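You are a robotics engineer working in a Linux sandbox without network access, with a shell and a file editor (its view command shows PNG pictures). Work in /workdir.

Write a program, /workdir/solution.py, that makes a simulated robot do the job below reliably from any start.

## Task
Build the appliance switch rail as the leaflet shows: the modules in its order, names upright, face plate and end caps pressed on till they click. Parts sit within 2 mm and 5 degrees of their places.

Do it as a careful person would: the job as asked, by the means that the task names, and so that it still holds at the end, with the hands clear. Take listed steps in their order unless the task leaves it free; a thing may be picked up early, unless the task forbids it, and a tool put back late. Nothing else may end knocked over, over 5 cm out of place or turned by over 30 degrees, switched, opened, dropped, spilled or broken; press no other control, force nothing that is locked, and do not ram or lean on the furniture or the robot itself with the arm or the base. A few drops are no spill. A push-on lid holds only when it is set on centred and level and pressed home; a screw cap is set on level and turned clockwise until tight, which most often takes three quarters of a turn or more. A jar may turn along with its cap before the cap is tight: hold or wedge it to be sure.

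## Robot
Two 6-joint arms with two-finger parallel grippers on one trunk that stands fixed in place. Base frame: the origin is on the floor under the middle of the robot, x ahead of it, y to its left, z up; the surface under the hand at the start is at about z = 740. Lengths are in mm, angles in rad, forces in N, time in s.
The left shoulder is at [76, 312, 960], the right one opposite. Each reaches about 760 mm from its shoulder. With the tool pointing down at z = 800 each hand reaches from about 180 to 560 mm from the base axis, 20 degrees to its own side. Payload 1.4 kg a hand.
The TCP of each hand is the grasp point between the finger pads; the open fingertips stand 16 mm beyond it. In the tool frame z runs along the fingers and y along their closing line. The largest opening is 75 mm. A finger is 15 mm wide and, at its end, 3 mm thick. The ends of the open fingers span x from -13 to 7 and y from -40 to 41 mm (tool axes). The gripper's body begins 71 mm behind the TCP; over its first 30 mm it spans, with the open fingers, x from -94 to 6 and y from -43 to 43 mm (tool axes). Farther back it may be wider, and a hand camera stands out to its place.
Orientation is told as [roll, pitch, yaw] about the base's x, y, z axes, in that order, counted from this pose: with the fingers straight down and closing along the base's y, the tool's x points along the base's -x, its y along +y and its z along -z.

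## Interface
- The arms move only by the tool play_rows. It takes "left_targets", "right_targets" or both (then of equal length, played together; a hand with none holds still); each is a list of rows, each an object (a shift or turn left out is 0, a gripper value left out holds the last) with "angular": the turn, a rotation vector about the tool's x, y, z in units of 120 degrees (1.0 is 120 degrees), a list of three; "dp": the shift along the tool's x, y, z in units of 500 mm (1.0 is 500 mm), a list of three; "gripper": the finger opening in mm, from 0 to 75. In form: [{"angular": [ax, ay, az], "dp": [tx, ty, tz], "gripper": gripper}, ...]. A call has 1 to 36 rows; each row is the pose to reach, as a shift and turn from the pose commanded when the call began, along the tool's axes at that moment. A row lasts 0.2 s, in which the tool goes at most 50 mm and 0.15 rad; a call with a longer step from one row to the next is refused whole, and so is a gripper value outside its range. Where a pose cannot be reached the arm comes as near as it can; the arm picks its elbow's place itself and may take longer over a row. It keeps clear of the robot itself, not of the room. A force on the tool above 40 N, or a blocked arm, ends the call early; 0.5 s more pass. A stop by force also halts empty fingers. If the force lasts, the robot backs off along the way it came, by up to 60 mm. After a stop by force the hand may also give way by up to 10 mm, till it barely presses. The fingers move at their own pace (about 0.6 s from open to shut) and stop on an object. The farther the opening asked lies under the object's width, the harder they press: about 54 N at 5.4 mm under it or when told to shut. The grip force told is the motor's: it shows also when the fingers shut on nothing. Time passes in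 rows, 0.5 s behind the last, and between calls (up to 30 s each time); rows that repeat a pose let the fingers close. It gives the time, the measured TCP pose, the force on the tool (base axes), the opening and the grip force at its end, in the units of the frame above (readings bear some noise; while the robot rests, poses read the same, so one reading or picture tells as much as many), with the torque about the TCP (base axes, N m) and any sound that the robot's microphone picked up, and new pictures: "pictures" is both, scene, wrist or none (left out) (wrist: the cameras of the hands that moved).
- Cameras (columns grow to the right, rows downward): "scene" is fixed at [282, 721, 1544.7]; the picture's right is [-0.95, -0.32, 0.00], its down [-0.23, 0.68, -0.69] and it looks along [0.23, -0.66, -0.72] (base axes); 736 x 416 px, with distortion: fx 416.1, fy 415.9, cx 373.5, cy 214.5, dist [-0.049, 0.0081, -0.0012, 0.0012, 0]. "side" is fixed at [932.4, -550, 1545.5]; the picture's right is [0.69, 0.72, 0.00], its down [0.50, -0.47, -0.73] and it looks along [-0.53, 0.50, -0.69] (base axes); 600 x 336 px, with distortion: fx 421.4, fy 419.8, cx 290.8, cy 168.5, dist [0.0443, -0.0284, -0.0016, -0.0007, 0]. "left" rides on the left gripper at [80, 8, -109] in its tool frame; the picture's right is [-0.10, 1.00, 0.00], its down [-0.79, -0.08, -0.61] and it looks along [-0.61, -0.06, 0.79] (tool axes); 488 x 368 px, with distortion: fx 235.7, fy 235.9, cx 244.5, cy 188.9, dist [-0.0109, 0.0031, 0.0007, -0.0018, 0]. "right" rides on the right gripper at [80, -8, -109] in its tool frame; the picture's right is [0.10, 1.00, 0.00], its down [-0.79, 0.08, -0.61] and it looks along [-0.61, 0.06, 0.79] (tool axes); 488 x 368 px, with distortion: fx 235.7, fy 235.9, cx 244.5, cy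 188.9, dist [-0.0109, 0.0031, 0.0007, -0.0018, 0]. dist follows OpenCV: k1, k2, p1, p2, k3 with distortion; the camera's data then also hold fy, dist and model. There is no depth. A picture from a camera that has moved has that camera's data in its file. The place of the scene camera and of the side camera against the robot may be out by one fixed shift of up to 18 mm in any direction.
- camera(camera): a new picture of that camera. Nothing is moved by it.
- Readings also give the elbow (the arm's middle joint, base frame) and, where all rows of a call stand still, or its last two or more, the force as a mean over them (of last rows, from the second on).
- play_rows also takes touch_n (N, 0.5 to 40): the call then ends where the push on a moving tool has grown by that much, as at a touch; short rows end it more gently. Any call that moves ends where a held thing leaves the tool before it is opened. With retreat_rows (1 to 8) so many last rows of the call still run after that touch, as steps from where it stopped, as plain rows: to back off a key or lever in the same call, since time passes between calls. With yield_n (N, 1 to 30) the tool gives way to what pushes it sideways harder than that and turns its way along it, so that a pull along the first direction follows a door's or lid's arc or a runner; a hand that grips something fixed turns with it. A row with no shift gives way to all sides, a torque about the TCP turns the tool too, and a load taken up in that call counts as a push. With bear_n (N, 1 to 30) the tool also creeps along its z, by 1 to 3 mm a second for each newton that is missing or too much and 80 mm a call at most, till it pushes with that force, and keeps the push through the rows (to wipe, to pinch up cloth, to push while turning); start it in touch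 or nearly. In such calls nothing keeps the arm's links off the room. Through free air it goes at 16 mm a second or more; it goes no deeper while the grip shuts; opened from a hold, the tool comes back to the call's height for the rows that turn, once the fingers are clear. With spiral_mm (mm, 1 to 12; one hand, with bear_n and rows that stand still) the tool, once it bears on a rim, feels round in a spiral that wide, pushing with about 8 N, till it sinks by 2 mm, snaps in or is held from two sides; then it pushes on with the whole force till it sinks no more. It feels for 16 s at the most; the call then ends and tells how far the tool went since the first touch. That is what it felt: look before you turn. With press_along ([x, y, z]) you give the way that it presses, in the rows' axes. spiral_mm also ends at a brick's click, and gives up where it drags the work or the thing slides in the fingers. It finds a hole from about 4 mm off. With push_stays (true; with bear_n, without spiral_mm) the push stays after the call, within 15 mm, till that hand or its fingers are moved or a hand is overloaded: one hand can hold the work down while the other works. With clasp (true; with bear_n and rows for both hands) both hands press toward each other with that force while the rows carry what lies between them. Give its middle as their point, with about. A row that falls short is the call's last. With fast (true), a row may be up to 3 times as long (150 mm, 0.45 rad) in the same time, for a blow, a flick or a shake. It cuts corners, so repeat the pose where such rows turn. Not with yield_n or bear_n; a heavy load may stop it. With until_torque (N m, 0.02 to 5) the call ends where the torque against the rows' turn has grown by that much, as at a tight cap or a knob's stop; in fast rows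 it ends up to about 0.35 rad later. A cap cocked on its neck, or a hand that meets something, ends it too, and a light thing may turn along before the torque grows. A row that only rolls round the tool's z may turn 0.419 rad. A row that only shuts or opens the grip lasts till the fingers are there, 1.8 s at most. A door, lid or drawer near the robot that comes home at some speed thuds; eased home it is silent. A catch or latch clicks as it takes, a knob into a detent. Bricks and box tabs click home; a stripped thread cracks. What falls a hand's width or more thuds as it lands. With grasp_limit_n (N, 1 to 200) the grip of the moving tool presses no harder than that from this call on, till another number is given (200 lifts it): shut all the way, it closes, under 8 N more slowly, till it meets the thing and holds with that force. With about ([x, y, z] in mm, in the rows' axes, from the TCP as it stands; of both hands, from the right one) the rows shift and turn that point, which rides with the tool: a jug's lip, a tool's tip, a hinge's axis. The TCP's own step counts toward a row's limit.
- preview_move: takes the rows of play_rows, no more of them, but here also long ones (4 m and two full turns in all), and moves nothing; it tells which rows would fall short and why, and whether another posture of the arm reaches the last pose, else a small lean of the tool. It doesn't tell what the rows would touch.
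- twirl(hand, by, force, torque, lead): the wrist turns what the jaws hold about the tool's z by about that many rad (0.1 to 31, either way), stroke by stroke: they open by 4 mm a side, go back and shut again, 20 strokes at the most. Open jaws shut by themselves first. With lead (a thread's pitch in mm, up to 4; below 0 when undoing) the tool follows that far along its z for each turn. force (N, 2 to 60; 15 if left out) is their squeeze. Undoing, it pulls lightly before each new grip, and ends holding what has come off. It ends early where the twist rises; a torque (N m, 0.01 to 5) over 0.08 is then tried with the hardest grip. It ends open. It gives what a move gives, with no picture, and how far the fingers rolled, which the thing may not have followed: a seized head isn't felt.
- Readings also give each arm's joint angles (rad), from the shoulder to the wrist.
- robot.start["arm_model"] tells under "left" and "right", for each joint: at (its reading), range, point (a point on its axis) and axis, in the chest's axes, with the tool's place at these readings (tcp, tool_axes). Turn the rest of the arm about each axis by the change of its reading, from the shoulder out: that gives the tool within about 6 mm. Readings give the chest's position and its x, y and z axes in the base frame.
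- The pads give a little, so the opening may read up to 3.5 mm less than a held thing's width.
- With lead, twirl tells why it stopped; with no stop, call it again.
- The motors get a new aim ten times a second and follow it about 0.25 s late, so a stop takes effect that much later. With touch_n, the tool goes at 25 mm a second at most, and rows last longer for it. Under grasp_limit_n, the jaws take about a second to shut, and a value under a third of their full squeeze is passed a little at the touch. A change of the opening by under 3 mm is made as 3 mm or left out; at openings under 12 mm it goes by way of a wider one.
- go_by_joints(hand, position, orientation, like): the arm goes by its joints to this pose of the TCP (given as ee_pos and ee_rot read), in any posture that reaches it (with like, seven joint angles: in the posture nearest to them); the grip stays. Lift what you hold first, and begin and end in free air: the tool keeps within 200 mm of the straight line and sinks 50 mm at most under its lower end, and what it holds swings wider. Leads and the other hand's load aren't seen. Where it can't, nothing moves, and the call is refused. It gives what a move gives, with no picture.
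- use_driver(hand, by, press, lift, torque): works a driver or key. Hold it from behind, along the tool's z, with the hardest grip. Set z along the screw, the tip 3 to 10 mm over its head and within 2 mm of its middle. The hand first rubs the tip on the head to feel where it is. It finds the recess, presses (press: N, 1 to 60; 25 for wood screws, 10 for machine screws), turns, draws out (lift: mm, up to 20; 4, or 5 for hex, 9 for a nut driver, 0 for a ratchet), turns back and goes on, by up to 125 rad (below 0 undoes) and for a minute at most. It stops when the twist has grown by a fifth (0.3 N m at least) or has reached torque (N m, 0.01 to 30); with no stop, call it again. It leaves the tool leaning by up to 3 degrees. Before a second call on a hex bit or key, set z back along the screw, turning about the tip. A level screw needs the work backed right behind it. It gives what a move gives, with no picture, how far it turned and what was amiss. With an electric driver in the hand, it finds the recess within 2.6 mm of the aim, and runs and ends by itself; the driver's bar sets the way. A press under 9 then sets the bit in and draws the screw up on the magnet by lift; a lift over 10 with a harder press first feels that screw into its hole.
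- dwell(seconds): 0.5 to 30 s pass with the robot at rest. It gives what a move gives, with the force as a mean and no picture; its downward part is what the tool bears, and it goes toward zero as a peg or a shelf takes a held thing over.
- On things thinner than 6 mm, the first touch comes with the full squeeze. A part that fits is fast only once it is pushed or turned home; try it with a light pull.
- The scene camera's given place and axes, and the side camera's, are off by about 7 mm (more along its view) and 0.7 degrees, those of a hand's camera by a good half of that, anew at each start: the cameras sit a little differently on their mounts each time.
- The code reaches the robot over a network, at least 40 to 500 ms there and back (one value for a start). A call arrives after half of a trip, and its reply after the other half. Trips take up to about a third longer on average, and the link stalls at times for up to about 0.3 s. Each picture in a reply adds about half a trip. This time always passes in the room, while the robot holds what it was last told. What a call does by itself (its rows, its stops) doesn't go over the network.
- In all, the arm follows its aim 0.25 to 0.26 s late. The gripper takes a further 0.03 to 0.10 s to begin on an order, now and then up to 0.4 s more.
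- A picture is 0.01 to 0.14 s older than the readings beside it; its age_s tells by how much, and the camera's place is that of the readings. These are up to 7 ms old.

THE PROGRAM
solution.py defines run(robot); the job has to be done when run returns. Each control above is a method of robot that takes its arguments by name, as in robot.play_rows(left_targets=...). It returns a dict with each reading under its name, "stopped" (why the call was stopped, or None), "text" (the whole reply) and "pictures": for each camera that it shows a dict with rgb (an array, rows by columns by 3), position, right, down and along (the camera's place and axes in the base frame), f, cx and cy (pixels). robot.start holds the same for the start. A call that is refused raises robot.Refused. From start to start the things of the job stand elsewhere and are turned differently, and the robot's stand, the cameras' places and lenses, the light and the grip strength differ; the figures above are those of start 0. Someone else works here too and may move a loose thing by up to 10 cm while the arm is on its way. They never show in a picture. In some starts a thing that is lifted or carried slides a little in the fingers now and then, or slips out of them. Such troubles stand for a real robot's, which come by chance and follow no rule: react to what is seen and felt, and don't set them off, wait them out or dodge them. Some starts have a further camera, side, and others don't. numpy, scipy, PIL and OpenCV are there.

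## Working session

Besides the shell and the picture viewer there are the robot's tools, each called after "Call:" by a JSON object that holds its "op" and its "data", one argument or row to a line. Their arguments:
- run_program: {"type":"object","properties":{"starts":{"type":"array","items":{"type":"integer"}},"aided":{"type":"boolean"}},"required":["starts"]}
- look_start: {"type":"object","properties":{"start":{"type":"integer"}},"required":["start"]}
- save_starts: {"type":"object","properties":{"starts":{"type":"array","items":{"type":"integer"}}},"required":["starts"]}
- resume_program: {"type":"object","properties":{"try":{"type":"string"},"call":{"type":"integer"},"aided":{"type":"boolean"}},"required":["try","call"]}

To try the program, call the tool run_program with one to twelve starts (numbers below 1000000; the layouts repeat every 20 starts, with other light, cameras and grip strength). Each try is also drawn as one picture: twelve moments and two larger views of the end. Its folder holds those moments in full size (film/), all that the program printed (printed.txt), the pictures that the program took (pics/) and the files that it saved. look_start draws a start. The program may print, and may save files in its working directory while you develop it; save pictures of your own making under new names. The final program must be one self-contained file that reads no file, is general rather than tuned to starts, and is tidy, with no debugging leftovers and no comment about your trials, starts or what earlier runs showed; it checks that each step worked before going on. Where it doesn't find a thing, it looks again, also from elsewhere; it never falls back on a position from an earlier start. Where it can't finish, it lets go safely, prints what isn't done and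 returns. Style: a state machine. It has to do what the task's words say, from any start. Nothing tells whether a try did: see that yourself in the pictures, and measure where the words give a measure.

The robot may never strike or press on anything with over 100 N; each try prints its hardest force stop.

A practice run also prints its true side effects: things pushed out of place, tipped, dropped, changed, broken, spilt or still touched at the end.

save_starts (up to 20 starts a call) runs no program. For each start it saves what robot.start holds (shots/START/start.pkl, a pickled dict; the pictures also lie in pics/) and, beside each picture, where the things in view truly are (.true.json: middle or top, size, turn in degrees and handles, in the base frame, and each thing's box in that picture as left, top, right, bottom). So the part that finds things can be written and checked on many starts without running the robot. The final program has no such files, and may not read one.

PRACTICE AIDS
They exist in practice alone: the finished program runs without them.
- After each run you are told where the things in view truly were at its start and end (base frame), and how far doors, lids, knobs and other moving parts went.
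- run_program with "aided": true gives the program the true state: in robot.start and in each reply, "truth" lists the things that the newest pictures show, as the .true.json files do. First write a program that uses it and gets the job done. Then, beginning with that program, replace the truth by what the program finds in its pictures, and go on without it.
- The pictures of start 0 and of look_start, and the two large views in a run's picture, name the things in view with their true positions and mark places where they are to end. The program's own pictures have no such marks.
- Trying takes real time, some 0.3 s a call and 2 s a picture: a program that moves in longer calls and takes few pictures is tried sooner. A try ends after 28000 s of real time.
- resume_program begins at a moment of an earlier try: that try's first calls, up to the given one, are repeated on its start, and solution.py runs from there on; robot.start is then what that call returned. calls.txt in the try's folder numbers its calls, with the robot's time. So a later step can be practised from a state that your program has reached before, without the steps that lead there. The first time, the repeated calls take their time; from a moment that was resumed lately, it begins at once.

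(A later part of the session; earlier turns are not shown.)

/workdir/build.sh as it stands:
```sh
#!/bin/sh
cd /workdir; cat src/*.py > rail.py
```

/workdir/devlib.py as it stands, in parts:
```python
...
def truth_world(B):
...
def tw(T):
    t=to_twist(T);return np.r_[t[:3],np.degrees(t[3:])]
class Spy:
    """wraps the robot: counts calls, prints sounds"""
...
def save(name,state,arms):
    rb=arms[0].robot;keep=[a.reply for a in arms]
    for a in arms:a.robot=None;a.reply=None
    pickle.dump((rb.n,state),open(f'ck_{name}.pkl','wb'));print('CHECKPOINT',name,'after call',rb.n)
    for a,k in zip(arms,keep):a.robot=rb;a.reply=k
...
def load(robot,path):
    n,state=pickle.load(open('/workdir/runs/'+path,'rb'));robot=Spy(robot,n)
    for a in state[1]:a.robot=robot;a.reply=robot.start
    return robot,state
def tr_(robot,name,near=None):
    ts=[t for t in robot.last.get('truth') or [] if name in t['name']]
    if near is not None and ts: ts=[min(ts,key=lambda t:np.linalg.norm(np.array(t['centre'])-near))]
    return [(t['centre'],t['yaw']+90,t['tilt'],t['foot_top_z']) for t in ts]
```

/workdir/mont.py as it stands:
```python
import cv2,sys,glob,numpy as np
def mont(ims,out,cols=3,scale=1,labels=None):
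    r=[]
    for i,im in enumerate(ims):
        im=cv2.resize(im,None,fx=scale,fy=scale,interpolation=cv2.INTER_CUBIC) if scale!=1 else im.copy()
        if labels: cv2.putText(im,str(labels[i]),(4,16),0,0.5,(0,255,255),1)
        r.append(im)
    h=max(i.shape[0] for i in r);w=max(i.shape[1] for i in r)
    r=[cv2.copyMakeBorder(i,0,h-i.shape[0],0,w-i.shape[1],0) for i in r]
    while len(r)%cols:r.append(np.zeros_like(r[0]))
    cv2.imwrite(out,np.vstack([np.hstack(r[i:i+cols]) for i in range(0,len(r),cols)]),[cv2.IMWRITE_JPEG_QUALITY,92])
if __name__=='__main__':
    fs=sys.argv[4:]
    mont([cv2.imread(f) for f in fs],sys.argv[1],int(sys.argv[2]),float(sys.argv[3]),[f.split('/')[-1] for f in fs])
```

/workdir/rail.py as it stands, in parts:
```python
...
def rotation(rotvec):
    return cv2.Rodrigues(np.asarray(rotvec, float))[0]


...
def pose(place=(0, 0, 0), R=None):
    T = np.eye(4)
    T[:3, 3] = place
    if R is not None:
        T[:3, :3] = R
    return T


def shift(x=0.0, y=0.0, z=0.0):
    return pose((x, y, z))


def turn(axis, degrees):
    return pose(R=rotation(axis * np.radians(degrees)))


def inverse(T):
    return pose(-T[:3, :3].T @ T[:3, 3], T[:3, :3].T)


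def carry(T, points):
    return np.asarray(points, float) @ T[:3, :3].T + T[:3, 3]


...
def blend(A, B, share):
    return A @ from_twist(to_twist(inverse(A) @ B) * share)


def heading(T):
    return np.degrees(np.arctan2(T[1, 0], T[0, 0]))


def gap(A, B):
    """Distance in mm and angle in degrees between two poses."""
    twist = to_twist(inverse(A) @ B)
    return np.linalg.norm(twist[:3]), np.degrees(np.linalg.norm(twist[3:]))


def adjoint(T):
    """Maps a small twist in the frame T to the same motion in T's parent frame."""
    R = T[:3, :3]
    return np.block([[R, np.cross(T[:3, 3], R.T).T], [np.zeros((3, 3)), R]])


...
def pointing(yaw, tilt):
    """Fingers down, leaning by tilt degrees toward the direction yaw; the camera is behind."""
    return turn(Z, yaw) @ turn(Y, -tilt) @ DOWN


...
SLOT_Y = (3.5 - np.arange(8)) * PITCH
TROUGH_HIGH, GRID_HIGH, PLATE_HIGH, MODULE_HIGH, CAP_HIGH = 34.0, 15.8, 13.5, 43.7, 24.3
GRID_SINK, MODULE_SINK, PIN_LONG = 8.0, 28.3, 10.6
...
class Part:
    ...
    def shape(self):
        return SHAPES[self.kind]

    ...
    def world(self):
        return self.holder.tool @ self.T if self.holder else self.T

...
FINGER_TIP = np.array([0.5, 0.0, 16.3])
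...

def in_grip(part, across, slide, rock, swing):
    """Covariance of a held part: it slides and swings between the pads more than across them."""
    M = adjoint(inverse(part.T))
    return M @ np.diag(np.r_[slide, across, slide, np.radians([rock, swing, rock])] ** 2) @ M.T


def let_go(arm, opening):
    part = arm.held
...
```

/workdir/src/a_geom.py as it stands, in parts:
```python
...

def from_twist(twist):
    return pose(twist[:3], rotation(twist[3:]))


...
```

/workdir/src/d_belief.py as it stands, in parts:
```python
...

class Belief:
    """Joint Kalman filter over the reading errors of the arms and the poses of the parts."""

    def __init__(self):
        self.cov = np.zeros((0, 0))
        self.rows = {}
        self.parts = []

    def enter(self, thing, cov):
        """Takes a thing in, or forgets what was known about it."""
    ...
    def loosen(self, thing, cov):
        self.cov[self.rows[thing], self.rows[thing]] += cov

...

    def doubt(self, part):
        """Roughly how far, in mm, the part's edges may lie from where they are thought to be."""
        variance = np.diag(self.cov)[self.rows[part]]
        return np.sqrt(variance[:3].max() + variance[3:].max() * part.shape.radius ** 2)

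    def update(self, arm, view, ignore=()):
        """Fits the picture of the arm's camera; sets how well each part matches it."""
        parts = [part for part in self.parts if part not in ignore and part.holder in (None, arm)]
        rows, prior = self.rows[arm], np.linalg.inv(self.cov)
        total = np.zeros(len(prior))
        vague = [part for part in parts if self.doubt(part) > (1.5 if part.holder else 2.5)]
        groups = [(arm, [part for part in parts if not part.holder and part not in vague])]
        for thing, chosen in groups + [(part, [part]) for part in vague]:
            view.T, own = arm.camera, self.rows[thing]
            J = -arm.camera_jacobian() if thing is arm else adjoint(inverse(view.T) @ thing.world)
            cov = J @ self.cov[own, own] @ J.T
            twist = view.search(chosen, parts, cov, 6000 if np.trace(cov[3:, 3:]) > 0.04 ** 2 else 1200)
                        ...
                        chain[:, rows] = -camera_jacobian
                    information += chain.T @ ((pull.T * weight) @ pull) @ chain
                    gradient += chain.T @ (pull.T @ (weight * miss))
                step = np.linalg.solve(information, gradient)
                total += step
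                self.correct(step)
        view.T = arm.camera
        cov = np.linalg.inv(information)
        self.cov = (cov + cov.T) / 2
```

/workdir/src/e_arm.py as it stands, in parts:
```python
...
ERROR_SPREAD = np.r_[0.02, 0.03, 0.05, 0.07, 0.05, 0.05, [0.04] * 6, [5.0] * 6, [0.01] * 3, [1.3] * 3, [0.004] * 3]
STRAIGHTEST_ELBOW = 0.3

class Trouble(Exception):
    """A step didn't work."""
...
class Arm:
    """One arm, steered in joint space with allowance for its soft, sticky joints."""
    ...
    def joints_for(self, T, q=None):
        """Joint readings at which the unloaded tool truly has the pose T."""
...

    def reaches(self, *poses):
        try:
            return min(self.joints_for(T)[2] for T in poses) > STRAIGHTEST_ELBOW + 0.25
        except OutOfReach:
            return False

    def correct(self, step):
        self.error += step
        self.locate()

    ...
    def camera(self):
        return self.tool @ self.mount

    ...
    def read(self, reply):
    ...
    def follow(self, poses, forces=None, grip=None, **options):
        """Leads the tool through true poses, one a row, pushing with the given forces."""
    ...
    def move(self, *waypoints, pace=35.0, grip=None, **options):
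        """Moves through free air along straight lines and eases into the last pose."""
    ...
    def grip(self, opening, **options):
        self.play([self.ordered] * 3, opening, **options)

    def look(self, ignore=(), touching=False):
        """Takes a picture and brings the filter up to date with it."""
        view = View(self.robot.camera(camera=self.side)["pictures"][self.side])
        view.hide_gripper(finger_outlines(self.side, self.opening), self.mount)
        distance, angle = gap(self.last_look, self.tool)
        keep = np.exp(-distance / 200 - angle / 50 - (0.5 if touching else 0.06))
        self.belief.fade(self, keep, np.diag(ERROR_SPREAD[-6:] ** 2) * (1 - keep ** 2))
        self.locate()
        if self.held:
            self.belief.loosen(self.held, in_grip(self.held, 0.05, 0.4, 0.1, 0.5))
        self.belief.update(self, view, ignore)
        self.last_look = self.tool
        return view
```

View /workdir/v/m.jpg

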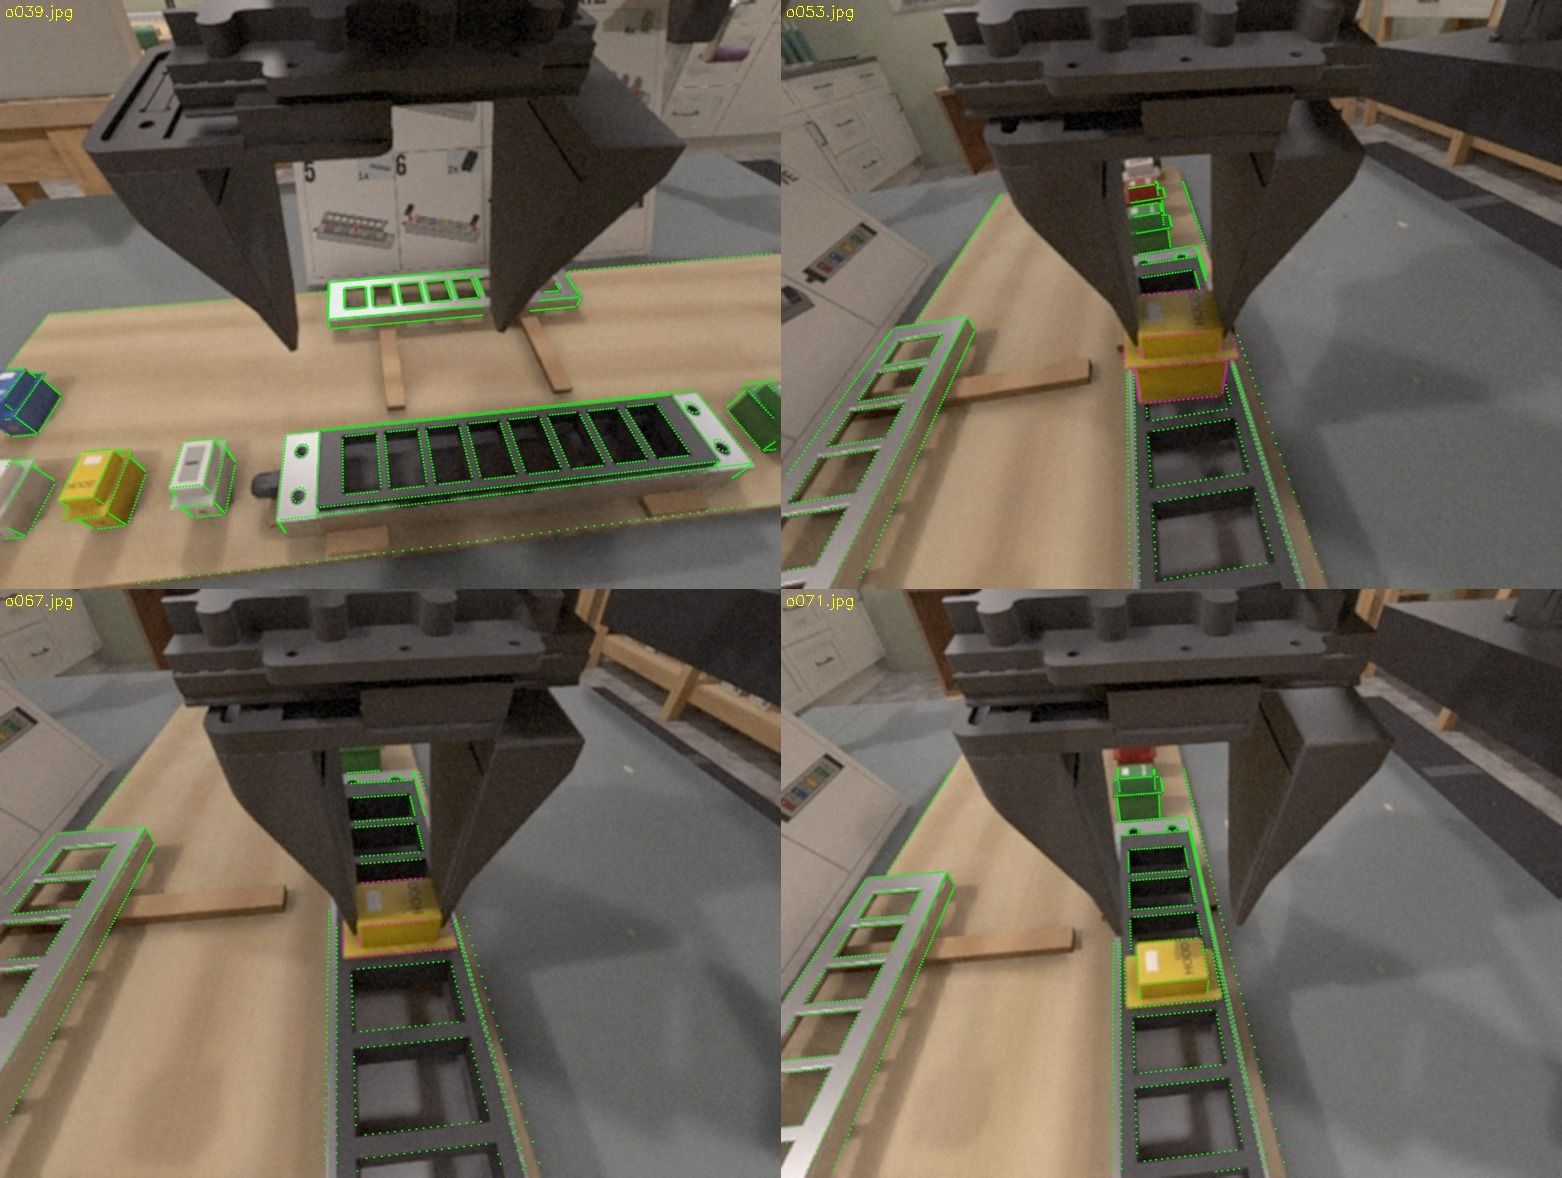

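```bash
cd /workdir/src && python3 - <<'E'
s=open('d_belief.py').read()
s=s.replace('''    def doubt(self, part):''','''    def snapshot(self):
        return self.cov.copy(), [(thing, thing.T if isinstance(thing, Part) else thing.error.copy()) for thing in self.rows]

    def restore(self, snapshot):
        self.cov = snapshot[0].copy()
        for thing, state in snapshot[1]:
            if isinstance(thing, Part):
                thing.T = state
            else:
                thing.correct(state - thing.error)

    def observe(self, arm, view, ignore=()):
        """Fits the picture; where the fit is poor, tries again with more freedom."""
        parts = [part for part in self.parts if part not in ignore and part.holder in (None, arm)]
        before = self.snapshot()
        score = self.update(arm, view, parts)
        poor = [part for part in parts if part.seen > 40 and part.match < POOR_MATCH and part.kind != "board"]
        if poor or score < 0.75:
            first, matches = self.snapshot(), [(part.seen, part.match) for part in parts]
            self.restore(before)
            if score < 0.75:
                self.loosen(arm, np.diag(np.r_[np.zeros(21), [3.0] * 3, [0.012] * 3] ** 2))
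            for part in poor:
                self.loosen(part, in_grip(part, 0.3, 4.0, 0.5, 6.0) if part.holder else spread6(2.5, 0, 0, np.degrees(2 / part.shape.radius)))
            if self.update(arm, view, parts) < score + 0.01:
                self.restore(first)
                view.T = arm.camera
                for part, (seen, match) in zip(parts, matches):
                    part.seen, part.match = seen, match

    def doubt(self, part):''')
s=s.replace('''    def update(self, arm, view, ignore=()):
        """Fits the picture of the arm's camera; sets how well each part matches it."""
        parts = [part for part in self.parts if part not in ignore and part.holder in (None, arm)]
''','''    def update(self, arm, view, parts):
        """One filter step with a picture of the arm's camera. Returns the share of edges that match."""
''')
s=s.replace('''        self.cov = (cov + cov.T) / 2
''','''        self.cov = (cov + cov.T) / 2
        weights = [np.sqrt(part.seen) for part in parts]
        return np.dot(weights, [part.match for part in parts]) / max(sum(weights), 1)
''')
s=s.replace('''class Belief:''','''def in_grip(part, across, slide, rock, swing):
    """Covariance of a held part: it slides and swings between the pads more than across them."""
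    M = adjoint(inverse(part.T))
    return M @ np.diag(np.r_[slide, across, slide, np.radians([rock, swing, rock])] ** 2) @ M.T


class Belief:''')
s=s.replace('''the filter


def spread6''','''the filter

POOR_MATCH = 0.65


def spread6''')
open('d_belief.py','w').write(s)
s=open('e_arm.py').read()
s=s.replace('''        if self.held:
            self.belief.loosen(self.held, in_grip(self.held, 0.05, 0.4, 0.1, 0.5))
        self.belief.update(self, view, ignore)
''','''        for part in self.belief.parts:
            if part.holder:
                self.belief.loosen(part, in_grip(part, 0.05, 0.15, 0.1, 0.4))
            elif part.kind != "board":
                self.belief.loosen(part, spread6(0.08, 0, 0, np.degrees(0.05 / part.shape.radius)))
        self.belief.observe(self, view, ignore)
''')
open('e_arm.py','w').write(s)
E
cat > f_hand.py <<'E'
# --------------------------------------------------------------------------- handling


def raised(T, height):
    return shift(z=height) @ T


def about(point, motion):
    """The motion carried out about a point."""
    return pose(point) @ motion @ pose(-np.asarray(point, float))


class Grasp:
    """Where the tool stands in a part's frame, and how wide the part is there."""

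    def __init__(self, tip, yaw, tilt, width, opening):
        self.tip, self.width, self.opening = np.array(tip, float), width, opening
        self.T = pose(tip) @ pointing(yaw, tilt) @ pose(-FINGER_TIP)


def travel(arm, goal, height, grip=None):
    """Goes to goal by way of the given height of the TCP."""
    def over(T):
        return raised(T, max(0.0, height - T[2, 3]))

    waypoints = [over(T) for T in (arm.tool, goal) if T[2, 3] < height - 3]
    if np.linalg.norm(arm.tool[:2, 3] - goal[:2, 3]) < 10 and gap(arm.tool, goal)[1] < 15:
        waypoints = []
    arm.move(*waypoints, goal, grip=grip)


def home_in(arm, goal, tolerance, tries=3):
    """Moves and looks till the tool is at goal(), which each look may change."""
    for _ in range(tries):
        arm.move(goal(), pace=14)
        arm.look()
        distance, angle = gap(arm.tool, goal())
        if distance < tolerance and angle < 1.5:
            break


def take(arm, part, grasp):
    """Grips a part that lies still."""
    travel(arm, raised(part.T @ grasp.T, 35), 860, grip=grasp.opening)
    arm.look()
    if gap(arm.tool, raised(part.T @ grasp.T, 35))[0] > 5:
        home_in(arm, lambda: raised(part.T @ grasp.T, 25), 3.0)
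    home_in(arm, lambda: part.T @ grasp.T, 2.2)
    arm.grip(0)
    if abs(arm.opening - grasp.width + 1) > 3.5:
        raise Trouble(f"the fingers didn't close on the {part.name}")
    held = inverse(arm.tool) @ part.T
    closing = held[:3, :3] @ grasp.T[:3, 1]
    middle = carry(held, grasp.tip)
    part.T = shift(y=-middle[1]) @ about(middle, pose(R=rotation(np.cross(closing, Y)))) @ held
    part.holder, arm.held = arm, part
    arm.belief.enter(part, in_grip(part, 0.4, 0.6, 0.4, 0.8))


def bring(arm, T, clearance):
    """Carries the held part to the pose T, its underside at the height clearance on the way."""
    part = arm.held
    travel(arm, T @ inverse(part.T), clearance + arm.tool[2, 3] - part.world[2, 3])
    arm.look()


def let_go(arm, opening, rest):
    """Opens the fingers; the part stays on a level support at the height of the pose rest."""
    part, now = arm.held, arm.held.world
    part.T, part.holder, arm.held = shift(now[0, 3], now[1, 3], rest[2, 3]) @ turn(Z, heading(now)), None, None
    arm.grip(opening)
    arm.belief.enter(part, spread6(1.0, 0.2, 0.1, np.degrees(0.7 / part.shape.radius)))


def lead_part(arm, stages, pushed=(0, 0, 0)):
    """Leads the held part through (pose, force, rows) stages. Returns whether it clicked."""
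    part = arm.held
    start, pushed = part.world, np.asarray(pushed, float)
    poses, forces = [], []
    for T, force, rows in stages:
        for share in np.arange(1, rows + 1) / rows:
            now = blend(start, T, share)
            poses.append(now @ inverse(part.T))
            push = pushed + (force - pushed) * share
            forces.append(np.r_[push, np.cross(carry(poses[-1], FINGER_TIP) - poses[-1][:3, 3], push)])
        start, pushed = T, force
    return arm.follow(poses, forces)


def cornered(mouth, corner, back, height, roll, pitch):
    """A part's pose with its corner lowest, drawn back from the mouth's corner by (x, y) mm."""
    side = np.sign(corner)
    lean = turn(Y, side[0] * roll) @ turn(X, -side[1] * pitch)
    return mouth @ shift(-side[0] * back[0], -side[1] * back[1], height) @ about(corner, lean)


def set_down(arm, T, opening):
    """Stands the held part on the table or the board."""
    part = arm.held
    bring(arm, raised(T, 15), 825)
    lead_part(arm, [(raised(T, 2), 0 * Z, 3), (raised(T, -2), -1.5 * Z, 3), (raised(T, -2), -1.5 * Z, 1)])
    lead_part(arm, [(part.world, 0 * Z, 2)])
    let_go(arm, opening, T)
    arm.move(raised(arm.tool, 35), pace=14)
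    arm.look()


def fit_grid(arm, trough):
    grid, corner = arm.held, np.array([23.5, 125 * arm.sign, 0])

    def at(back, height, roll, pitch):
        return cornered(trough.T @ shift(z=TROUGH_HIGH), corner, back, height, roll, pitch)

    bring(arm, at((4, 5), 30, 0, 0), 810)
    home_in(arm, lambda: at((4, 5), 5, 8, 1.2) @ inverse(grid.T), 2.0)
    across, along = (trough.T[:3, :3] * np.sign(corner)).T[:2]
    lead_part(arm, [(at((4, 5), -4, 8, 1.2), -Z, 4), (at((4, 0), -4, 8, 1.2), 4 * along - Z, 5),
                    (at((4, 0), -4, 8, -0.3), 4 * along - 2 * Z, 4), (at((0, 0), -5, 8, 0), 3 * (across + along) - 2 * Z, 5),
                    (at((0, 0), -6, 0, 0), 3 * (across + along - Z), 5), (at((0, 0), -GRID_SINK, 0, 0), -7 * Z, 4),
                    (at((0, 0), -GRID_SINK, 0, 0), -Z, 4)])
    return at((0, 0), -GRID_SINK, 0, 0)


def fit_module(arm, grid, slot):
    module, corner = arm.held, np.array([-17.5, 10.6 * arm.sign, 0])

    def at(back, height, roll, pitch):
        return cornered(grid.T @ shift(0, SLOT_Y[slot], GRID_HIGH), corner, (back, back), height, roll, pitch)

    bring(arm, at(3, 24, 5, 8), 822)
    home_in(arm, lambda: at(3, 5, 5, 8) @ inverse(module.T), 1.8)
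    inward = grid.T[:3, :3] @ np.sign(corner)
    lead_part(arm, [(at(3, -2, 5, 8), -0.5 * Z, 3), (at(0, -4, 5, 8), 2.5 * inward - Z, 5),
                    (at(0, -8, 4, 6), 2 * inward - 2 * Z, 3), (at(0, -12, 0, 0), inward - 2 * Z, 3),
                    (at(0, -MODULE_SINK, 0, 0), -2 * Z, 4), (at(0, -MODULE_SINK, 0, 0), -6 * Z, 2),
                    (at(0, -MODULE_SINK, 0, 0), -Z, 3)])
    return at(0, -MODULE_SINK, 0, 0)


E
cd /workdir; ./build.sh; cat > solution.py <<'E'
import sys;sys.path.insert(0,'/workdir')
from devlib import *
def run(robot):
    robot=Spy(robot);B=Belief();L,R=A=[Arm(robot,s,B) for s in('left','right')];P=truth_world(B)
    g,tr,pl=P['grid'],P['trough'],P['plate']
    def park(a): travel(a,shift(330,330*a.sign,960)@pointing(0,0),900)
    def finish(a,seat,op,name):
        part=a.held;a.look(touching=True);print('== seat',part.name,tw(inverse(seat)@part.world),tr_(robot,name,part.world[:3,3]))
        let_go(a,op,seat);B.loosen(tr,spread6(.5,0,0,.1));B.loosen(g,spread6(.5,0,0,.1));a.move(raised(a.tool,35),pace=14);a.look();print('== left',tw(part.T),tw(g.T),tw(tr.T),tr_(robot,name,part.world[:3,3]))
    R.move(shift(470,-200,1000)@pointing(0,10));R.look();park(R)
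    L.move(shift(470,200,1000)@pointing(0,10));L.look()
    G=Grasp((-2,103,9.5),0,33,43.85,58);take(L,pl,G);print('plate',L.opening,tw(G.T@pl.T))
    set_down(L,shift(390,215,740),58);print('plate',tw(pl.T),tr_(robot,'plate'))
    save('a',(B,A,P),A)
    take(L,g,Grasp((1,0,7),0,32,61.1,75));finish(L,fit_grid(L,tr),75,'grid')
    park(L)
    def mg(a,t=10): return Grasp((0,0,34),-90*a.sign,t,30,46)
    take(R,P['red'],mg(R));set_down(R,shift(400,-10,740),46);print('red',tw(P['red'].T),tr_(robot,'red'));park(R)
    save('b',(B,A,P),A)
    last=None
    for a,n,k,t in[(L,'red',0,10),(L,'blue',2,15),(L,'yellow',4,10),(R,'green',6,15),(R,'fuse4',5,15),(R,'fuse3',7,15),(L,'fuse2',3,10),(L,'fuse1',1,10)]:
        if last and last is not a:park(last)
        last=a
        take(a,P[n],mg(a,t));finish(a,fit_module(a,g,k),42,n[:4])
        save(n,(B,A,P),A)
E
python3 - <<'E'
import sys;sys.path.insert(0,'/workdir')
from devlib import *
class F: pass
f=F();f.start=pickle.load(open('shots/1/start.pkl','rb'));B=Belief();L,R=[Arm(f,s,B) for s in('left','right')]
def q(a,T):
    try:return (a.joints_for(T)*100).round()
    except OutOfReach:return None
for a,p in[(L,(568,415,752)),(R,(568,-325,752)),(R,(484,3,766)),(R,(484,3,830)),(L,(484,31,830)),(L,(400,-10,740)),(R,(400,-10,740)),(L,(568,415,830)),(R,(568,-325,830))]:
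    for t in(0,10,15,25):print(a.side,p,t,q(a,pose(p)@Grasp((0,0,34),-90*a.sign,t,30,46).T))
G=Grasp((-2,103,9.5),0,33,43.85,58)
for z in(760,795,825,840):print(z,q(L,shift(656,45,z)@G.T))
print(q(L,shift(390,215,740)@G.T))
E
```

```text
left (568, 415, 752) 0 [ -14.  116.   75.  124.  157. -171.]
left (568, 415, 752) 10 [ -20.  123.   59.  136.  140. -177.]
left (568, 415, 752) 15 [ -23.  130.   44.  146.  132. -181.]
left (568, 415, 752) 25 None
right (568, -325, 752) 0 [   4.  112.   82.  120.  157. -153.]
right (568, -325, 752) 10 [  -3.  112.   80.  123.  140. -160.]
right (568, -325, 752) 15 [  -6.  113.   78.  125.  131. -163.]
right (568, -325, 752) 25 [ -12.  118.   70.  132.  114. -170.]
right (484, 3, 766) 0 None
right (484, 3, 766) 10 [ 64. 123.  54. 127. 143. -92.]
right (484, 3, 766) 15 [ 61. 110.  78. 111. 136. -94.]
right (484, 3, 766) 25 [ 56.  96. 107.  87. 120. -96.]
right (484, 3, 830) 0 None
right (484, 3, 830) 10 None
right (484, 3, 830) 15 [ 61. 116.  41. 142. 136. -94.]
right (484, 3, 830) 25 [ 56.  92.  89. 109. 120. -96.]
left (484, 31, 830) 0 None
left (484, 31, 830) 10 [ 59. 108.  58. 139. 143. -98.]
left (484, 31, 830) 15 [  56.   97.   78.  125.  135. -100.]
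left (484, 31, 830) 25 [  50.   83.  105.  104.  119. -103.]
left (400, -10, 740) 0 [ 81. 104. 103. 107. 157. -76.]
left (400, -10, 740) 10 [ 76.  89. 130.  84. 144. -80.]
left (400, -10, 740) 15 [ 73.  83. 141.  73. 138. -82.]
left (400, -10, 740) 25 [ 68.  73. 160.  52. 124. -85.]
right (400, -10, 740) 0 [ 78.  97. 116. 101. 157. -79.]
right (400, -10, 740) 10 [ 73.  83. 139.  80. 144. -84.]
right (400, -10, 740) 15 [ 70.  78. 149.  70. 137. -85.]
right (400, -10, 740) 25 [ 64.  70. 167.  50. 123. -88.]
left (568, 415, 830) 0 None
left (568, 415, 830) 10 None
left (568, 415, 830) 15 None
left (568, 415, 830) 25 None
right (568, -325, 830) 0 None
right (568, -325, 830) 10 None
right (568, -325, 830) 15 None
right (568, -325, 830) 25 None
760 [ 28. 120.  80.  59. 172.  24.]
795 [ 28. 116.  73.  69. 172.  24.]
825 [ 28. 116.  62.  81. 172.  24.]
840 [ 28. 117.  54.  88. 172.  24.]
[ -7.  33. 255. -31. 153.  -6.]
```

```bash
cd /workdir/src && python3 - <<'E'
s=open('e_arm.py').read()
a=s.index('    def reaches');b=s.index('    def correct(self, step):\n        self.error')
s=s[:a]+'''    def ease(self, *poses):
        """The least bend of the elbow over the poses; 0 if one is out of reach."""
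        try:
            return min(self.joints_for(T, self.zero)[2] for T in poses)
        except OutOfReach:
            return 0.0

    def eased(self, T):
        """The pose T, leaning outward as far as is needed to reach it with ease."""
        outward = (T[:3, 3] - self.pivots[0]) * (1, 1, 0)
        axis = np.cross(outward / np.linalg.norm(outward), Z)
        for lean in range(0, 40, 3):
            leaning = about(T[:3, 3], turn(axis, lean)) @ T
            if self.ease(leaning) > EASY_ELBOW:
                return leaning
        return T

'''+s[b:]
s=s.replace("STRAIGHTEST_ELBOW = 0.3","STRAIGHTEST_ELBOW, EASY_ELBOW = 0.25, 0.55")
open('e_arm.py','w').write(s)
s=open('f_hand.py').read()
ab='''def about(point, motion):
    """The motion carried out about a point."""
    return pose(point) @ motion @ pose(-np.asarray(point, float))


'''
s=s.replace(ab,'')
s=s.replace("return raised(T, max(0.0, height - T[2, 3]))","return arm.eased(raised(T, max(0.0, height - T[2, 3])))")
s=s.replace('''    waypoints = [over(T) for T in (arm.tool, goal) if T[2, 3] < height - 3]
''','''    waypoints = [over(T) for T in (arm.tool, goal) if T[2, 3] < height - 3]
    if arm.held and arm.tool[2, 3] < height - 30:
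        waypoints.insert(0, arm.eased(raised(arm.tool, 14)))
''')
s=s.replace("    arm.move(*waypoints, goal, grip=grip)","    arm.move(*waypoints, arm.eased(goal), grip=grip)")
s=s.replace("home_in(arm, lambda: raised(part.T @ grasp.T, 25), 3.0)","home_in(arm, lambda: arm.eased(raised(part.T @ grasp.T, 25)), 3.0)")
s=s.replace("arm.move(raised(arm.tool, 35), pace=14)","arm.move(arm.eased(raised(arm.tool, 35)), pace=14)")
open('f_hand.py','w').write(s)
s=open('a_geom.py').read()
s=s.replace('def from_twist',ab+'def from_twist')
open('a_geom.py','w').write(s)
E
cd /workdir; ./build.sh; sed -i "s/a.move(raised(a.tool,35),pace=14)/a.move(a.eased(raised(a.tool,35)),pace=14)/; s/(L,'blue',2,15),(L,'yellow',4,10),(R,'green',6,15),(R,'fuse4',5,15),(R,'fuse3',7,15)/(L,'blue',2,5),(L,'yellow',4,12),(R,'green',6,12),(R,'fuse4',5,18),(R,'fuse3',7,10)/" solution.py
```

```text
(no output)
```

Call:
{"op": "run_program", "data": {
  "starts": [1,8,13],
  "aided": true
}}

```text
start 1: the program ran to its end; ended at 387 s after 189 calls; force stops 0; side effects: none; picture: runs/010_start1/film.png
truly, at the start (base frame, mm): module grid middle [571.0, 45.0, 768.0], turned -90.0 degrees; red hob module middle [493.0, -225.0, 774.0], turned -90.0 degrees; white fuse module middle [493.0, 250.0, 774.0], turned -90.0 degrees; blue fridge module middle [568.0, 415.0, 774.0], turned -90.0 degrees; white fuse module middle [493.0, 380.0, 774.0], turned -90.0 degrees; yellow hood module middle [493.0, 315.0, 774.0], turned -90.0 degrees; white fuse module middle [568.0, -325.0, 774.0], turned -90.0 degrees; green washer module middle [493.0, -160.0, 774.0], turned -90.0 degrees; white fuse module middle [493.0, -290.0, 774.0], turned -90.0 degrees; face plate middle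 [656.0, 45.0, 767.0], turned -90.0 degrees; end cap middle [493.0, 445.0, 766.0], turned -90.0 degrees; end cap middle [493.0, -355.0, 766.0], turned -90.0 degrees; aluminium trough middle [484.0, 56.0, 769.0], turned -90.0 degrees; switch kit board middle [568.0, 45.0, 751.0], turned -90.0 degrees
truly, at the end (base frame, mm): module grid middle [483.0, 46.0, 786.0], turned -90.0 degrees; red hob module middle [483.0, 144.0, 788.0], turned -90.0 degrees; white fuse module middle [483.0, 116.0, 788.0], turned -90.0 degrees; blue fridge module middle [483.0, 88.0, 788.0], turned -90.0 degrees; white fuse module middle [483.0, 60.0, 788.0], turned -90.0 degrees; yellow hood module middle [483.0, 32.0, 788.0], turned -90.0 degrees; white fuse module middle [483.0, -52.0, 788.0], turned -90.0 degrees; green washer module middle [483.0, -24.0, 788.0], turned -90.0 degrees; white fuse module middle [483.0, 4.0, 788.0], turned -90.0 degrees; face plate middle [390.0, 214.0, 747.0], turned -90.0 degrees; end cap middle [493.0, 445.0, 766.0], turned -90.0 degrees; end cap middle [493.0, -355.0, 766.0], turned -90.0 degrees; aluminium trough middle [483.0, 56.0, 769.0], turned -90.0 degrees; switch kit board middle [568.0, 45.0, 751.0], turned -90.0 degrees; switch rail leaflet middle [813.0, -9.0, 873.0], turned -89.0 degrees
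truly, parts that move: laser bracket slides from 0 (shut) to 160 (open) mm: -0 at the start, -0 to -0 on the way, -0 at the end; laser pole crank turns from 0 (shut) to 2880 (open) degrees: -0 at the start, -0 to -0 on the way, -0 at the end
.2
look 168 left corr [-0.4 -0.3  0.5  0.1  0.   0. ] board:125/0.92 trough:123/0.97 grid:173/0.97 plate:129/0.89 blue:100/0.96 fuse2:94/0.88 yellow:18/0.83 fuse3:64/0.92 green:58/0.72 cpu 0.2
look 170 left corr [ 0.1 -0.8 -0.1 -0.1  0.3  0.2] board:58/0.91 trough:113/0.88 grid:161/0.97 plate:168/0.81 red:42/1.00 blue:98/0.96 fuse2:33/1.00 yellow:31/1.00 green:58/0.76 fuse4:41/1.00 cpu 0.2
== seat fuse2 [ 0.1  1.1  1.1  0.1 -0.3  0. ] [([483.0, 60.0, 788.0], 0.0, 1, [766.0, 810.0])]
look 173 left corr [ 0.3 -0.1  1.6  0.  -0.  -0.1] board:98/0.97 trough:238/0.89 grid:269/0.96 plate:160/0.83 red:30/0.77 blue:99/1.00 fuse2:82/0.98 yellow:78/0.95 fuse3:74/1.00 green:76/0.71 fuse4:78/1.00 cpu 0.3
== left [482.6  60.4 765.5  -0.   -0.    0. ] [483.   46.2 777.9   0.   -0.1  -0.1] [483.1  46.7 751.9  -0.    0.   -0. ] [([483.0, 60.0, 788.0], 0.0, 0, [766.0, 810.0])]
CHECKPOINT fuse2 after call 173
look 175 left corr [-0.4  1.  -2.9 -0.1 -0.3 -0.2] board:89/0.88 trough:223/0.80 grid:168/0.96 plate:580/0.91 red:100/0.93 fuse1:139/0.87 blue:76/0.84 cpu 0.2
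look 177 left corr [-1.5  0.4 -0.1  0.  -0.   0.2] board:48/0.94 trough:120/0.96 grid:61/0.98 plate:492/0.89 red:40/0.85 fuse1:133/0.92 cpu 0.2
look 179 left corr [ 0.1 -0.   0.9  0.   0.1 -0. ] board:47/0.94 trough:119/0.97 grid:53/0.96 plate:482/0.87 red:28/0.93 fuse1:131/0.83 cpu 0.2
look 182 left corr [ 0.8 -0.1 -0.2  0.   0.1  0.1] board:137/0.96 trough:165/0.96 grid:170/0.99 plate:308/0.90 red:100/0.98 fuse1:93/0.89 blue:18/0.39 yellow:24/1.00 fuse3:63/1.00 green:62/0.73 fuse4:61/0.98 cpu 0.2
look 184 left corr [-0.1 -0.1  0.   0.   0.   0. ] board:126/0.94 trough:172/0.90 grid:165/0.99 plate:319/0.89 red:100/0.98 fuse1:93/0.89 fuse2:17/1.00 yellow:58/0.88 fuse3:63/1.00 green:62/0.65 fuse4:61/0.98 cpu 0.6
look 186 left corr [ 0.5 -0.2 -0.  -0.   0.1 -0. ] board:56/0.80 trough:134/0.95 grid:108/1.00 plate:351/0.87 red:98/1.00 fuse1:34/1.00 blue:31/1.00 fuse2:44/0.98 yellow:58/0.90 cpu 0.2
== seat fuse1 [-0.2  0.7  1.   0.2 -0.1  0.2] [([483.0, 116.0, 788.0], 0.0, 1, [766.0, 811.0])]
look 189 left corr [-0.3 -0.3  1.3  0.  -0.1 -0. ] board:102/0.90 trough:259/0.88 grid:249/0.98 plate:342/0.89 red:99/1.00 fuse1:82/0.94 blue:78/0.85 fuse2:76/1.00 yellow:76/0.91 fuse3:48/0.98 green:74/0.76 fuse4:77/1.00 cpu 0.3
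== left [482.6 116.3 765.5  -0.   -0.    0.2] [483.   46.1 777.9   0.   -0.1  -0. ] [482.9  45.6 751.9  -0.    0.   -0.2] [([483.0, 116.0, 788.0], 0.0, 0, [766.0, 810.0])]
CHECKPOINT fuse1 after call 189

start 8: the program ran to its end; ended at 381 s after 203 calls; force stops 0; side effects: none; picture: runs/010_start8/film.png
truly, at the start (base frame, mm): module grid middle [571.0, 45.0, 768.0], turned -90.0 degrees; red hob module middle [493.0, -225.0, 774.0], turned -90.0 degrees; white fuse module middle [493.0, 250.0, 774.0], turned -90.0 degrees; blue fridge module middle [568.0, 415.0, 774.0], turned -90.0 degrees; white fuse module middle [493.0, 380.0, 774.0], turned -90.0 degrees; yellow hood module middle [493.0, 315.0, 774.0], turned -90.0 degrees; white fuse module middle [568.0, -325.0, 774.0], turned -90.0 degrees; green washer module middle [493.0, -160.0, 774.0], turned -90.0 degrees; white fuse module middle [493.0, -290.0, 774.0], turned -90.0 degrees; face plate middle [656.0, 45.0, 767.0], turned -90.0 degrees; end cap middle [493.0, 445.0, 766.0], turned -90.0 degrees; end cap middle [493.0, -355.0, 766.0], turned -90.0 degrees; aluminium trough middle [484.0, 56.0, 769.0], turned -90.0 degrees; switch kit board middle [568.0, 45.0, 751.0], turned -90.0 degrees
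truly, at the end (base frame, mm): module grid middle [483.0, 46.0, 786.0], turned -90.0 degrees; red hob module middle [483.0, 144.0, 788.0], turned -90.0 degrees; white fuse module middle [483.0, 116.0, 788.0], turned -90.0 degrees; blue fridge module middle [483.0, 88.0, 788.0], turned -90.0 degrees; white fuse module middle [483.0, 60.0, 788.0], turned -90.0 degrees; yellow hood module middle [483.0, 32.0, 788.0], turned -90.0 degrees; white fuse module middle [483.0, -52.0, 788.0], turned -90.0 degrees; green washer module middle [483.0, -24.0, 788.0], turned -90.0 degrees; white fuse module middle [483.0, 4.0, 788.0], turned -90.0 degrees; face plate middle [389.0, 214.0, 747.0], turned -90.0 degrees; end cap middle [493.0, 445.0, 766.0], turned -90.0 degrees; end cap middle [493.0, -355.0, 766.0], turned -90.0 degrees; aluminium trough middle [483.0, 56.0, 769.0], turned -90.0 degrees; switch kit board middle [568.0, 45.0, 751.0], turned -90.0 degrees; switch rail leaflet middle [864.0, 147.0, 873.0], turned -93.0 degrees
truly, parts that move: laser bracket slides from 0 (shut) to 160 (open) mm: -0 at the start, -0 to -0 on the way, -0 at the end; laser pole crank turns from 0 (shut) to 2880 (open) degrees: -0 at the start, -0 to -0 on the way, -0 at the end
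0.2
look 182 left corr [ 0.6  0.1 -0.3 -0.   0.   0. ] board:112/0.95 trough:118/0.97 grid:156/0.99 plate:159/0.89 red:24/0.96 blue:100/0.98 fuse2:91/0.77 fuse3:63/0.92 green:55/0.85 fuse4:21/1.00 cpu 0.2
look 184 left corr [-0.  -0.3  0.9 -0.1  0.2  0.1] board:51/0.92 trough:101/1.00 grid:152/0.96 plate:181/0.88 red:33/1.00 blue:99/0.99 fuse2:35/1.00 yellow:28/1.00 green:43/0.77 fuse4:48/0.98 cpu 0.2
== seat fuse2 [-0.2  1.   1.2  0.1 -0.   0.3] [([483.0, 60.0, 788.0], 0.0, 1, [766.0, 811.0])]
look 187 left corr [-1.1 -0.5  0.2 -0.  -0.1  0. ] board:92/0.95 trough:228/0.97 grid:273/0.96 plate:167/0.87 red:39/1.00 blue:100/1.00 fuse2:83/1.00 yellow:79/0.95 fuse3:75/1.00 green:77/0.79 fuse4:79/1.00 cpu 0.2
== left [482.6  60.2 765.5  -0.   -0.    0.2] [482.7  46.2 777.9   0.   -0.   -0.1] [483.   46.6 751.9  -0.    0.    0. ] [([483.0, 60.0, 788.0], 0.0, 0, [766.0, 810.0])]
CHECKPOINT fuse2 after call 187
look 189 left corr [ 0.9  0.4 -1.8 -0.1 -0.2 -0.2] board:81/0.93 trough:190/0.91 grid:142/1.00 plate:600/0.95 red:100/0.91 fuse1:140/0.90 blue:38/0.79 cpu 0.2
look 191 left corr [-1.3 -0.1  0.3  0.  -0.   0.2] board:51/0.90 trough:115/0.97 grid:47/0.89 plate:539/0.91 red:26/0.96 fuse1:139/0.90 cpu 0.2
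look 193 left corr [-0.1  0.5 -0.2 -0.  -0.  -0. ] board:45/0.93 trough:112/0.97 grid:44/0.91 plate:523/0.91 fuse1:140/0.84 cpu 0.2
look 196 left corr [ 1.  -0.4  0.5  0.1  0.2 -0. ] board:122/0.93 trough:166/0.98 grid:182/1.00 plate:317/0.89 red:100/0.97 fuse1:94/0.93 blue:18/0.94 yellow:23/1.00 fuse3:75/0.89 green:75/0.72 fuse4:63/1.00 cpu 0.3
look 198 left corr [ 0.2  0.1 -0.1 -0.1  0.1 -0. ] board:110/0.95 trough:170/0.86 grid:173/1.00 plate:338/0.92 red:100/0.98 fuse1:92/0.95 fuse2:19/1.00 yellow:51/0.92 fuse3:72/0.89 green:75/0.65 fuse4:68/1.00 cpu 0.3
look 200 left corr [-0.  -0.  -0.4 -0.  -0.1 -0.1] board:50/0.76 trough:154/0.94 grid:97/1.00 plate:364/0.92 red:98/0.99 fuse1:34/1.00 blue:29/1.00 fuse2:44/1.00 yellow:42/0.90 cpu 0.2
== seat fuse1 [-0.4  0.7  1.  -0.1  0.4  0.1] [([483.0, 116.0, 788.0], 0.0, 1, [766.0, 810.0])]
look 203 left corr [-0.4 -0.4  1.3  0.1 -0.   0.1] board:94/0.90 trough:260/0.91 grid:249/0.98 plate:352/0.92 red:100/0.98 fuse1:81/0.99 blue:79/0.99 fuse2:77/1.00 yellow:77/0.94 fuse3:24/0.96 green:75/0.88 fuse4:77/1.00 cpu 0.3
== left [482.3 116.3 765.5  -0.   -0.    0.2] [482.8  46.1 777.9   0.   -0.   -0. ] [482.8  45.6 751.9  -0.    0.   -0.1] [([483.0, 116.0, 788.0], 0.0, 0, [766.0, 810.0])]
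CHECKPOINT fuse1 after call 203

start 13: the program crashed; ended at 20 s after 13 calls; force stops 0; side effects: none; picture: runs/010_start13/film.png
truly, at the start (base frame, mm): module grid middle [571.0, 45.0, 768.0], turned -90.0 degrees; red hob module middle [493.0, -225.0, 774.0], turned -90.0 degrees; white fuse module middle [493.0, 250.0, 774.0], turned -90.0 degrees; blue fridge module middle [568.0, 415.0, 774.0], turned -90.0 degrees; white fuse module middle [493.0, 380.0, 774.0], turned -90.0 degrees; yellow hood module middle [493.0, 315.0, 774.0], turned -90.0 degrees; white fuse module middle [568.0, -325.0, 774.0], turned -90.0 degrees; green washer module middle [493.0, -160.0, 774.0], turned -90.0 degrees; white fuse module middle [493.0, -290.0, 774.0], turned -90.0 degrees; face plate middle [656.0, 45.0, 767.0], turned -90.0 degrees; end cap middle [493.0, 445.0, 766.0], turned -90.0 degrees; end cap middle [493.0, -355.0, 766.0], turned -90.0 degrees
truly, at the end (base frame, mm): module grid middle [571.0, 45.0, 768.0], turned -90.0 degrees; red hob module middle [493.0, -225.0, 774.0], turned -90.0 degrees; white fuse module middle [493.0, 250.0, 774.0], turned -90.0 degrees; blue fridge module middle [568.0, 415.0, 774.0], turned -90.0 degrees; white fuse module middle [493.0, 380.0, 774.0], turned -90.0 degrees; yellow hood module middle [493.0, 315.0, 774.0], turned -90.0 degrees; white fuse module middle [568.0, -325.0, 774.0], turned -90.0 degrees; green washer module middle [493.0, -160.0, 774.0], turned -90.0 degrees; white fuse module middle [493.0, -290.0, 774.0], turned -90.0 degrees; face plate middle [655.0, 45.0, 767.0], turned -89.0 degrees; end cap middle [493.0, 445.0, 766.0], turned -90.0 degrees; end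 cap middle [493.0, -355.0, 766.0], turned -90.0 degrees; switch kit board middle [568.0, 45.0, 751.0], turned -90.0 degrees; aluminium trough middle [484.0, 55.0, 769.0], turned -90.0 degrees; switch rail leaflet middle [839.0, 176.0, 873.0], turned -92.0 degrees
truly, parts that move: laser bracket slides from 0 (shut) to 160 (open) mm: -0 at the start, -0 to -0 on the way, -0 at the end
look 2 right corr [ 3.  -4.3  1.7 -1.3  3.7 -4.5] board:196/1.00 trough:573/0.93 grid:888/0.92 plate:629/0.98 red:141/0.89 fuse3:154/0.86 green:154/0.85 fuse4:155/0.84 capR:120/0.95 cpu 0.4
look 5 left corr [ 0.5 -2.1 -3.4  3.4 -2.4 -3.6] board:210/0.98 trough:714/0.93 grid:888/0.98 plate:799/0.98 fuse1:168/0.94 blue:158/0.89 fuse2:163/0.85 yellow:161/0.98 green:45/1.00 capL:120/0.95 cpu 0.4
look 7 left corr [ 7.4  1.2 -3.2 -0.1  0.2  0. ] board:57/0.68 grid:238/0.98 plate:663/0.95 cpu 0.2
look 9 left corr [ 1.3  1.7  0.5 -0.   0.1  0. ] board:57/0.68 grid:207/0.97 plate:638/0.92 cpu 0.2
look 11 left corr [-3.3 -1.7  2.9  0.6  0.3 -0.7] board:24/0.88 grid:164/0.46 plate:583/0.31 cpu 0.3
look 13 left corr [ 4.2  0.7 -2.8 -0.7 -0.   0.3] board:24/0.88 grid:257/0.73 plate:579/0.91 cpu 0.3
Traceback (most recent call last):
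  File "solution.py", line 12, in run
    G=Grasp((-2,103,9.5),0,33,43.85,58);take(L,pl,G);print('plate',L.opening,tw(G.T@pl.T))
                                        ~~~~^^^^^^^^
  File "/workdir/rail.py", line 807, in take
    home_in(arm, lambda: part.T @ grasp.T, 2.2)
    ~~~~~~~^^^^^^^^^^^^^^^^^^^^^^^^^^^^^^^^^^^^
  File "/workdir/rail.py", line 794, in home_in
    arm.move(goal(), pace=14)
    ~~~~~~~~^^^^^^^^^^^^^^^^^
  File "/workdir/rail.py", line 740, in move
    self.follow(poses, grip=grip, **options)
    ~~~~~~~~~~~^^^^^^^^^^^^^^^^^^^^^^^^^^^^^
  File "/workdir/rail.py", line 714, in follow
    previous, links = links, self.joints_for(T, links)
                             ~~~~~~~~~~~~~~~^^^^^^^^^^
  File "/workdir/rail.py", line 631, in joints_for
    raise OutOfReach(f"the {self.side} hand can't reach {T[:3, 3].round()}")
rail.OutOfReach: the left hand can't reach [648. 147. 783.]
```

```bash
cd /workdir; grep -v '^look' runs/010_start1/printed.txt | cut -c1-200 | head -24; python3 mont.py v/m.jpg 2 0.7 runs/010_start13/o0{09,11,13}.jpg runs/010_start1/o189.jpg
```

```text
plate 42.7 [-1.1  0.  -0.9  0.   0.  -0. ]
plate [390.5 214.1 740.3   0.   -0.1   0. ] [([390.0, 214.0, 747.0], 0.0, 0, [740.0, 754.0])]
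CHECKPOINT a after call 19
== seat grid [ 0.8 -0.2 -0.2  0.1  0.1  0.1] [([485.0, 46.0, 786.0], 0.0, 0, [778.0, 794.0])]
== left [485.   45.2 778.1   0.   -0.    0.1] [485.   45.2 778.1   0.   -0.    0.1] [484.8  44.8 751.9  -0.   -0.    0.1] [([485.0, 46.0, 786.0], 0.0, 0, [778.0, 794.0])]
red [397.6 -10.5 740.   -0.    0.    0. ] [([398.0, -11.0, 762.0], 0.0, 0, [740.0, 784.0])]
CHECKPOINT b after call 49
== seat red [-0.9  0.2  0.7  0.1  0.3  0. ] [([484.0, 144.0, 788.0], 0.0, 1, [766.0, 811.0])]
== left [483.8 144.1 765.7  -0.    0.    0. ] [484.4  46.1 778.1   0.   -0.1   0.2] [484.2  45.4 752.   -0.    0.    0.1] [([484.0, 144.0, 788.0], 0.0, 0, [766.0, 810.0])]
CHECKPOINT red after call 65
== seat blue [-0.4  0.4  0.4  0.  -0.1  0.2] [([483.0, 88.0, 788.0], 0.0, 1, [766.0, 810.0])]
== left [483.4  88.6 765.6  -0.   -0.    0.2] [483.7  46.4 778.1   0.   -0.1   0. ] [483.7  45.5 752.   -0.    0.   -0. ] [([483.0, 88.0, 788.0], 0.0, 0, [766.0, 810.0])]
CHECKPOINT blue after call 83
== seat yellow [-0.8  0.4  0.7 -0.   0.2  0.1] [([483.0, 32.0, 788.0], 0.0, 1, [766.0, 810.0])]
== left [482.8  32.6 765.6  -0.   -0.    0.2] [483.4  46.4 778.   -0.   -0.1  -0.1] [483.4  45.7 752.   -0.    0.   -0.1] [([483.0, 32.0, 788.0], 0.0, 0, [766.0, 810.0])]
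CHECKPOINT yellow after call 99
== seat green [-0.4 -0.7  0.7 -0.6 -0.2 -0. ] [([483.0, -25.0, 788.0], 0.0, 0, [766.0, 810.0])]
== left [482.8 -23.9 765.6  -0.    0.   -0.4] [483.3  45.9 778.    0.   -0.1  -0.1] [483.5  46.4 752.   -0.    0.   -0. ] [([483.0, -25.0, 788.0], 0.0, 0, [766.0, 810.0])]
CHECKPOINT green after call 114
== seat fuse4 [-0.4 -1.   1.4 -0.5  0.1 -0.1] [([483.0, 3.0, 788.0], 0.0, 1, [766.0, 810.0])]
== left [482.7   3.8 765.6   0.   -0.   -0.2] [483.1  46.1 778.    0.   -0.1  -0.1] [483.4  46.4 751.9  -0.    0.   -0.1] [([483.0, 3.0, 788.0], 0.0, 0, [766.0, 810.0])]
CHECKPOINT fuse4 after call 132
== seat fuse3 [-0.1 -0.7  1.3 -0.4 -0.1  0. ] [([483.0, -53.0, 788.0], 0.0, 1, [766.0, 810.0])]
== left [482.8 -52.2 765.5  -0.    0.    0. ] [483.   46.1 778.    0.   -0.1  -0.1] [483.4  46.6 751.9  -0.    0.   -0.1] [([483.0, -53.0, 788.0], 0.0, 0, [766.0, 810.0])]
```

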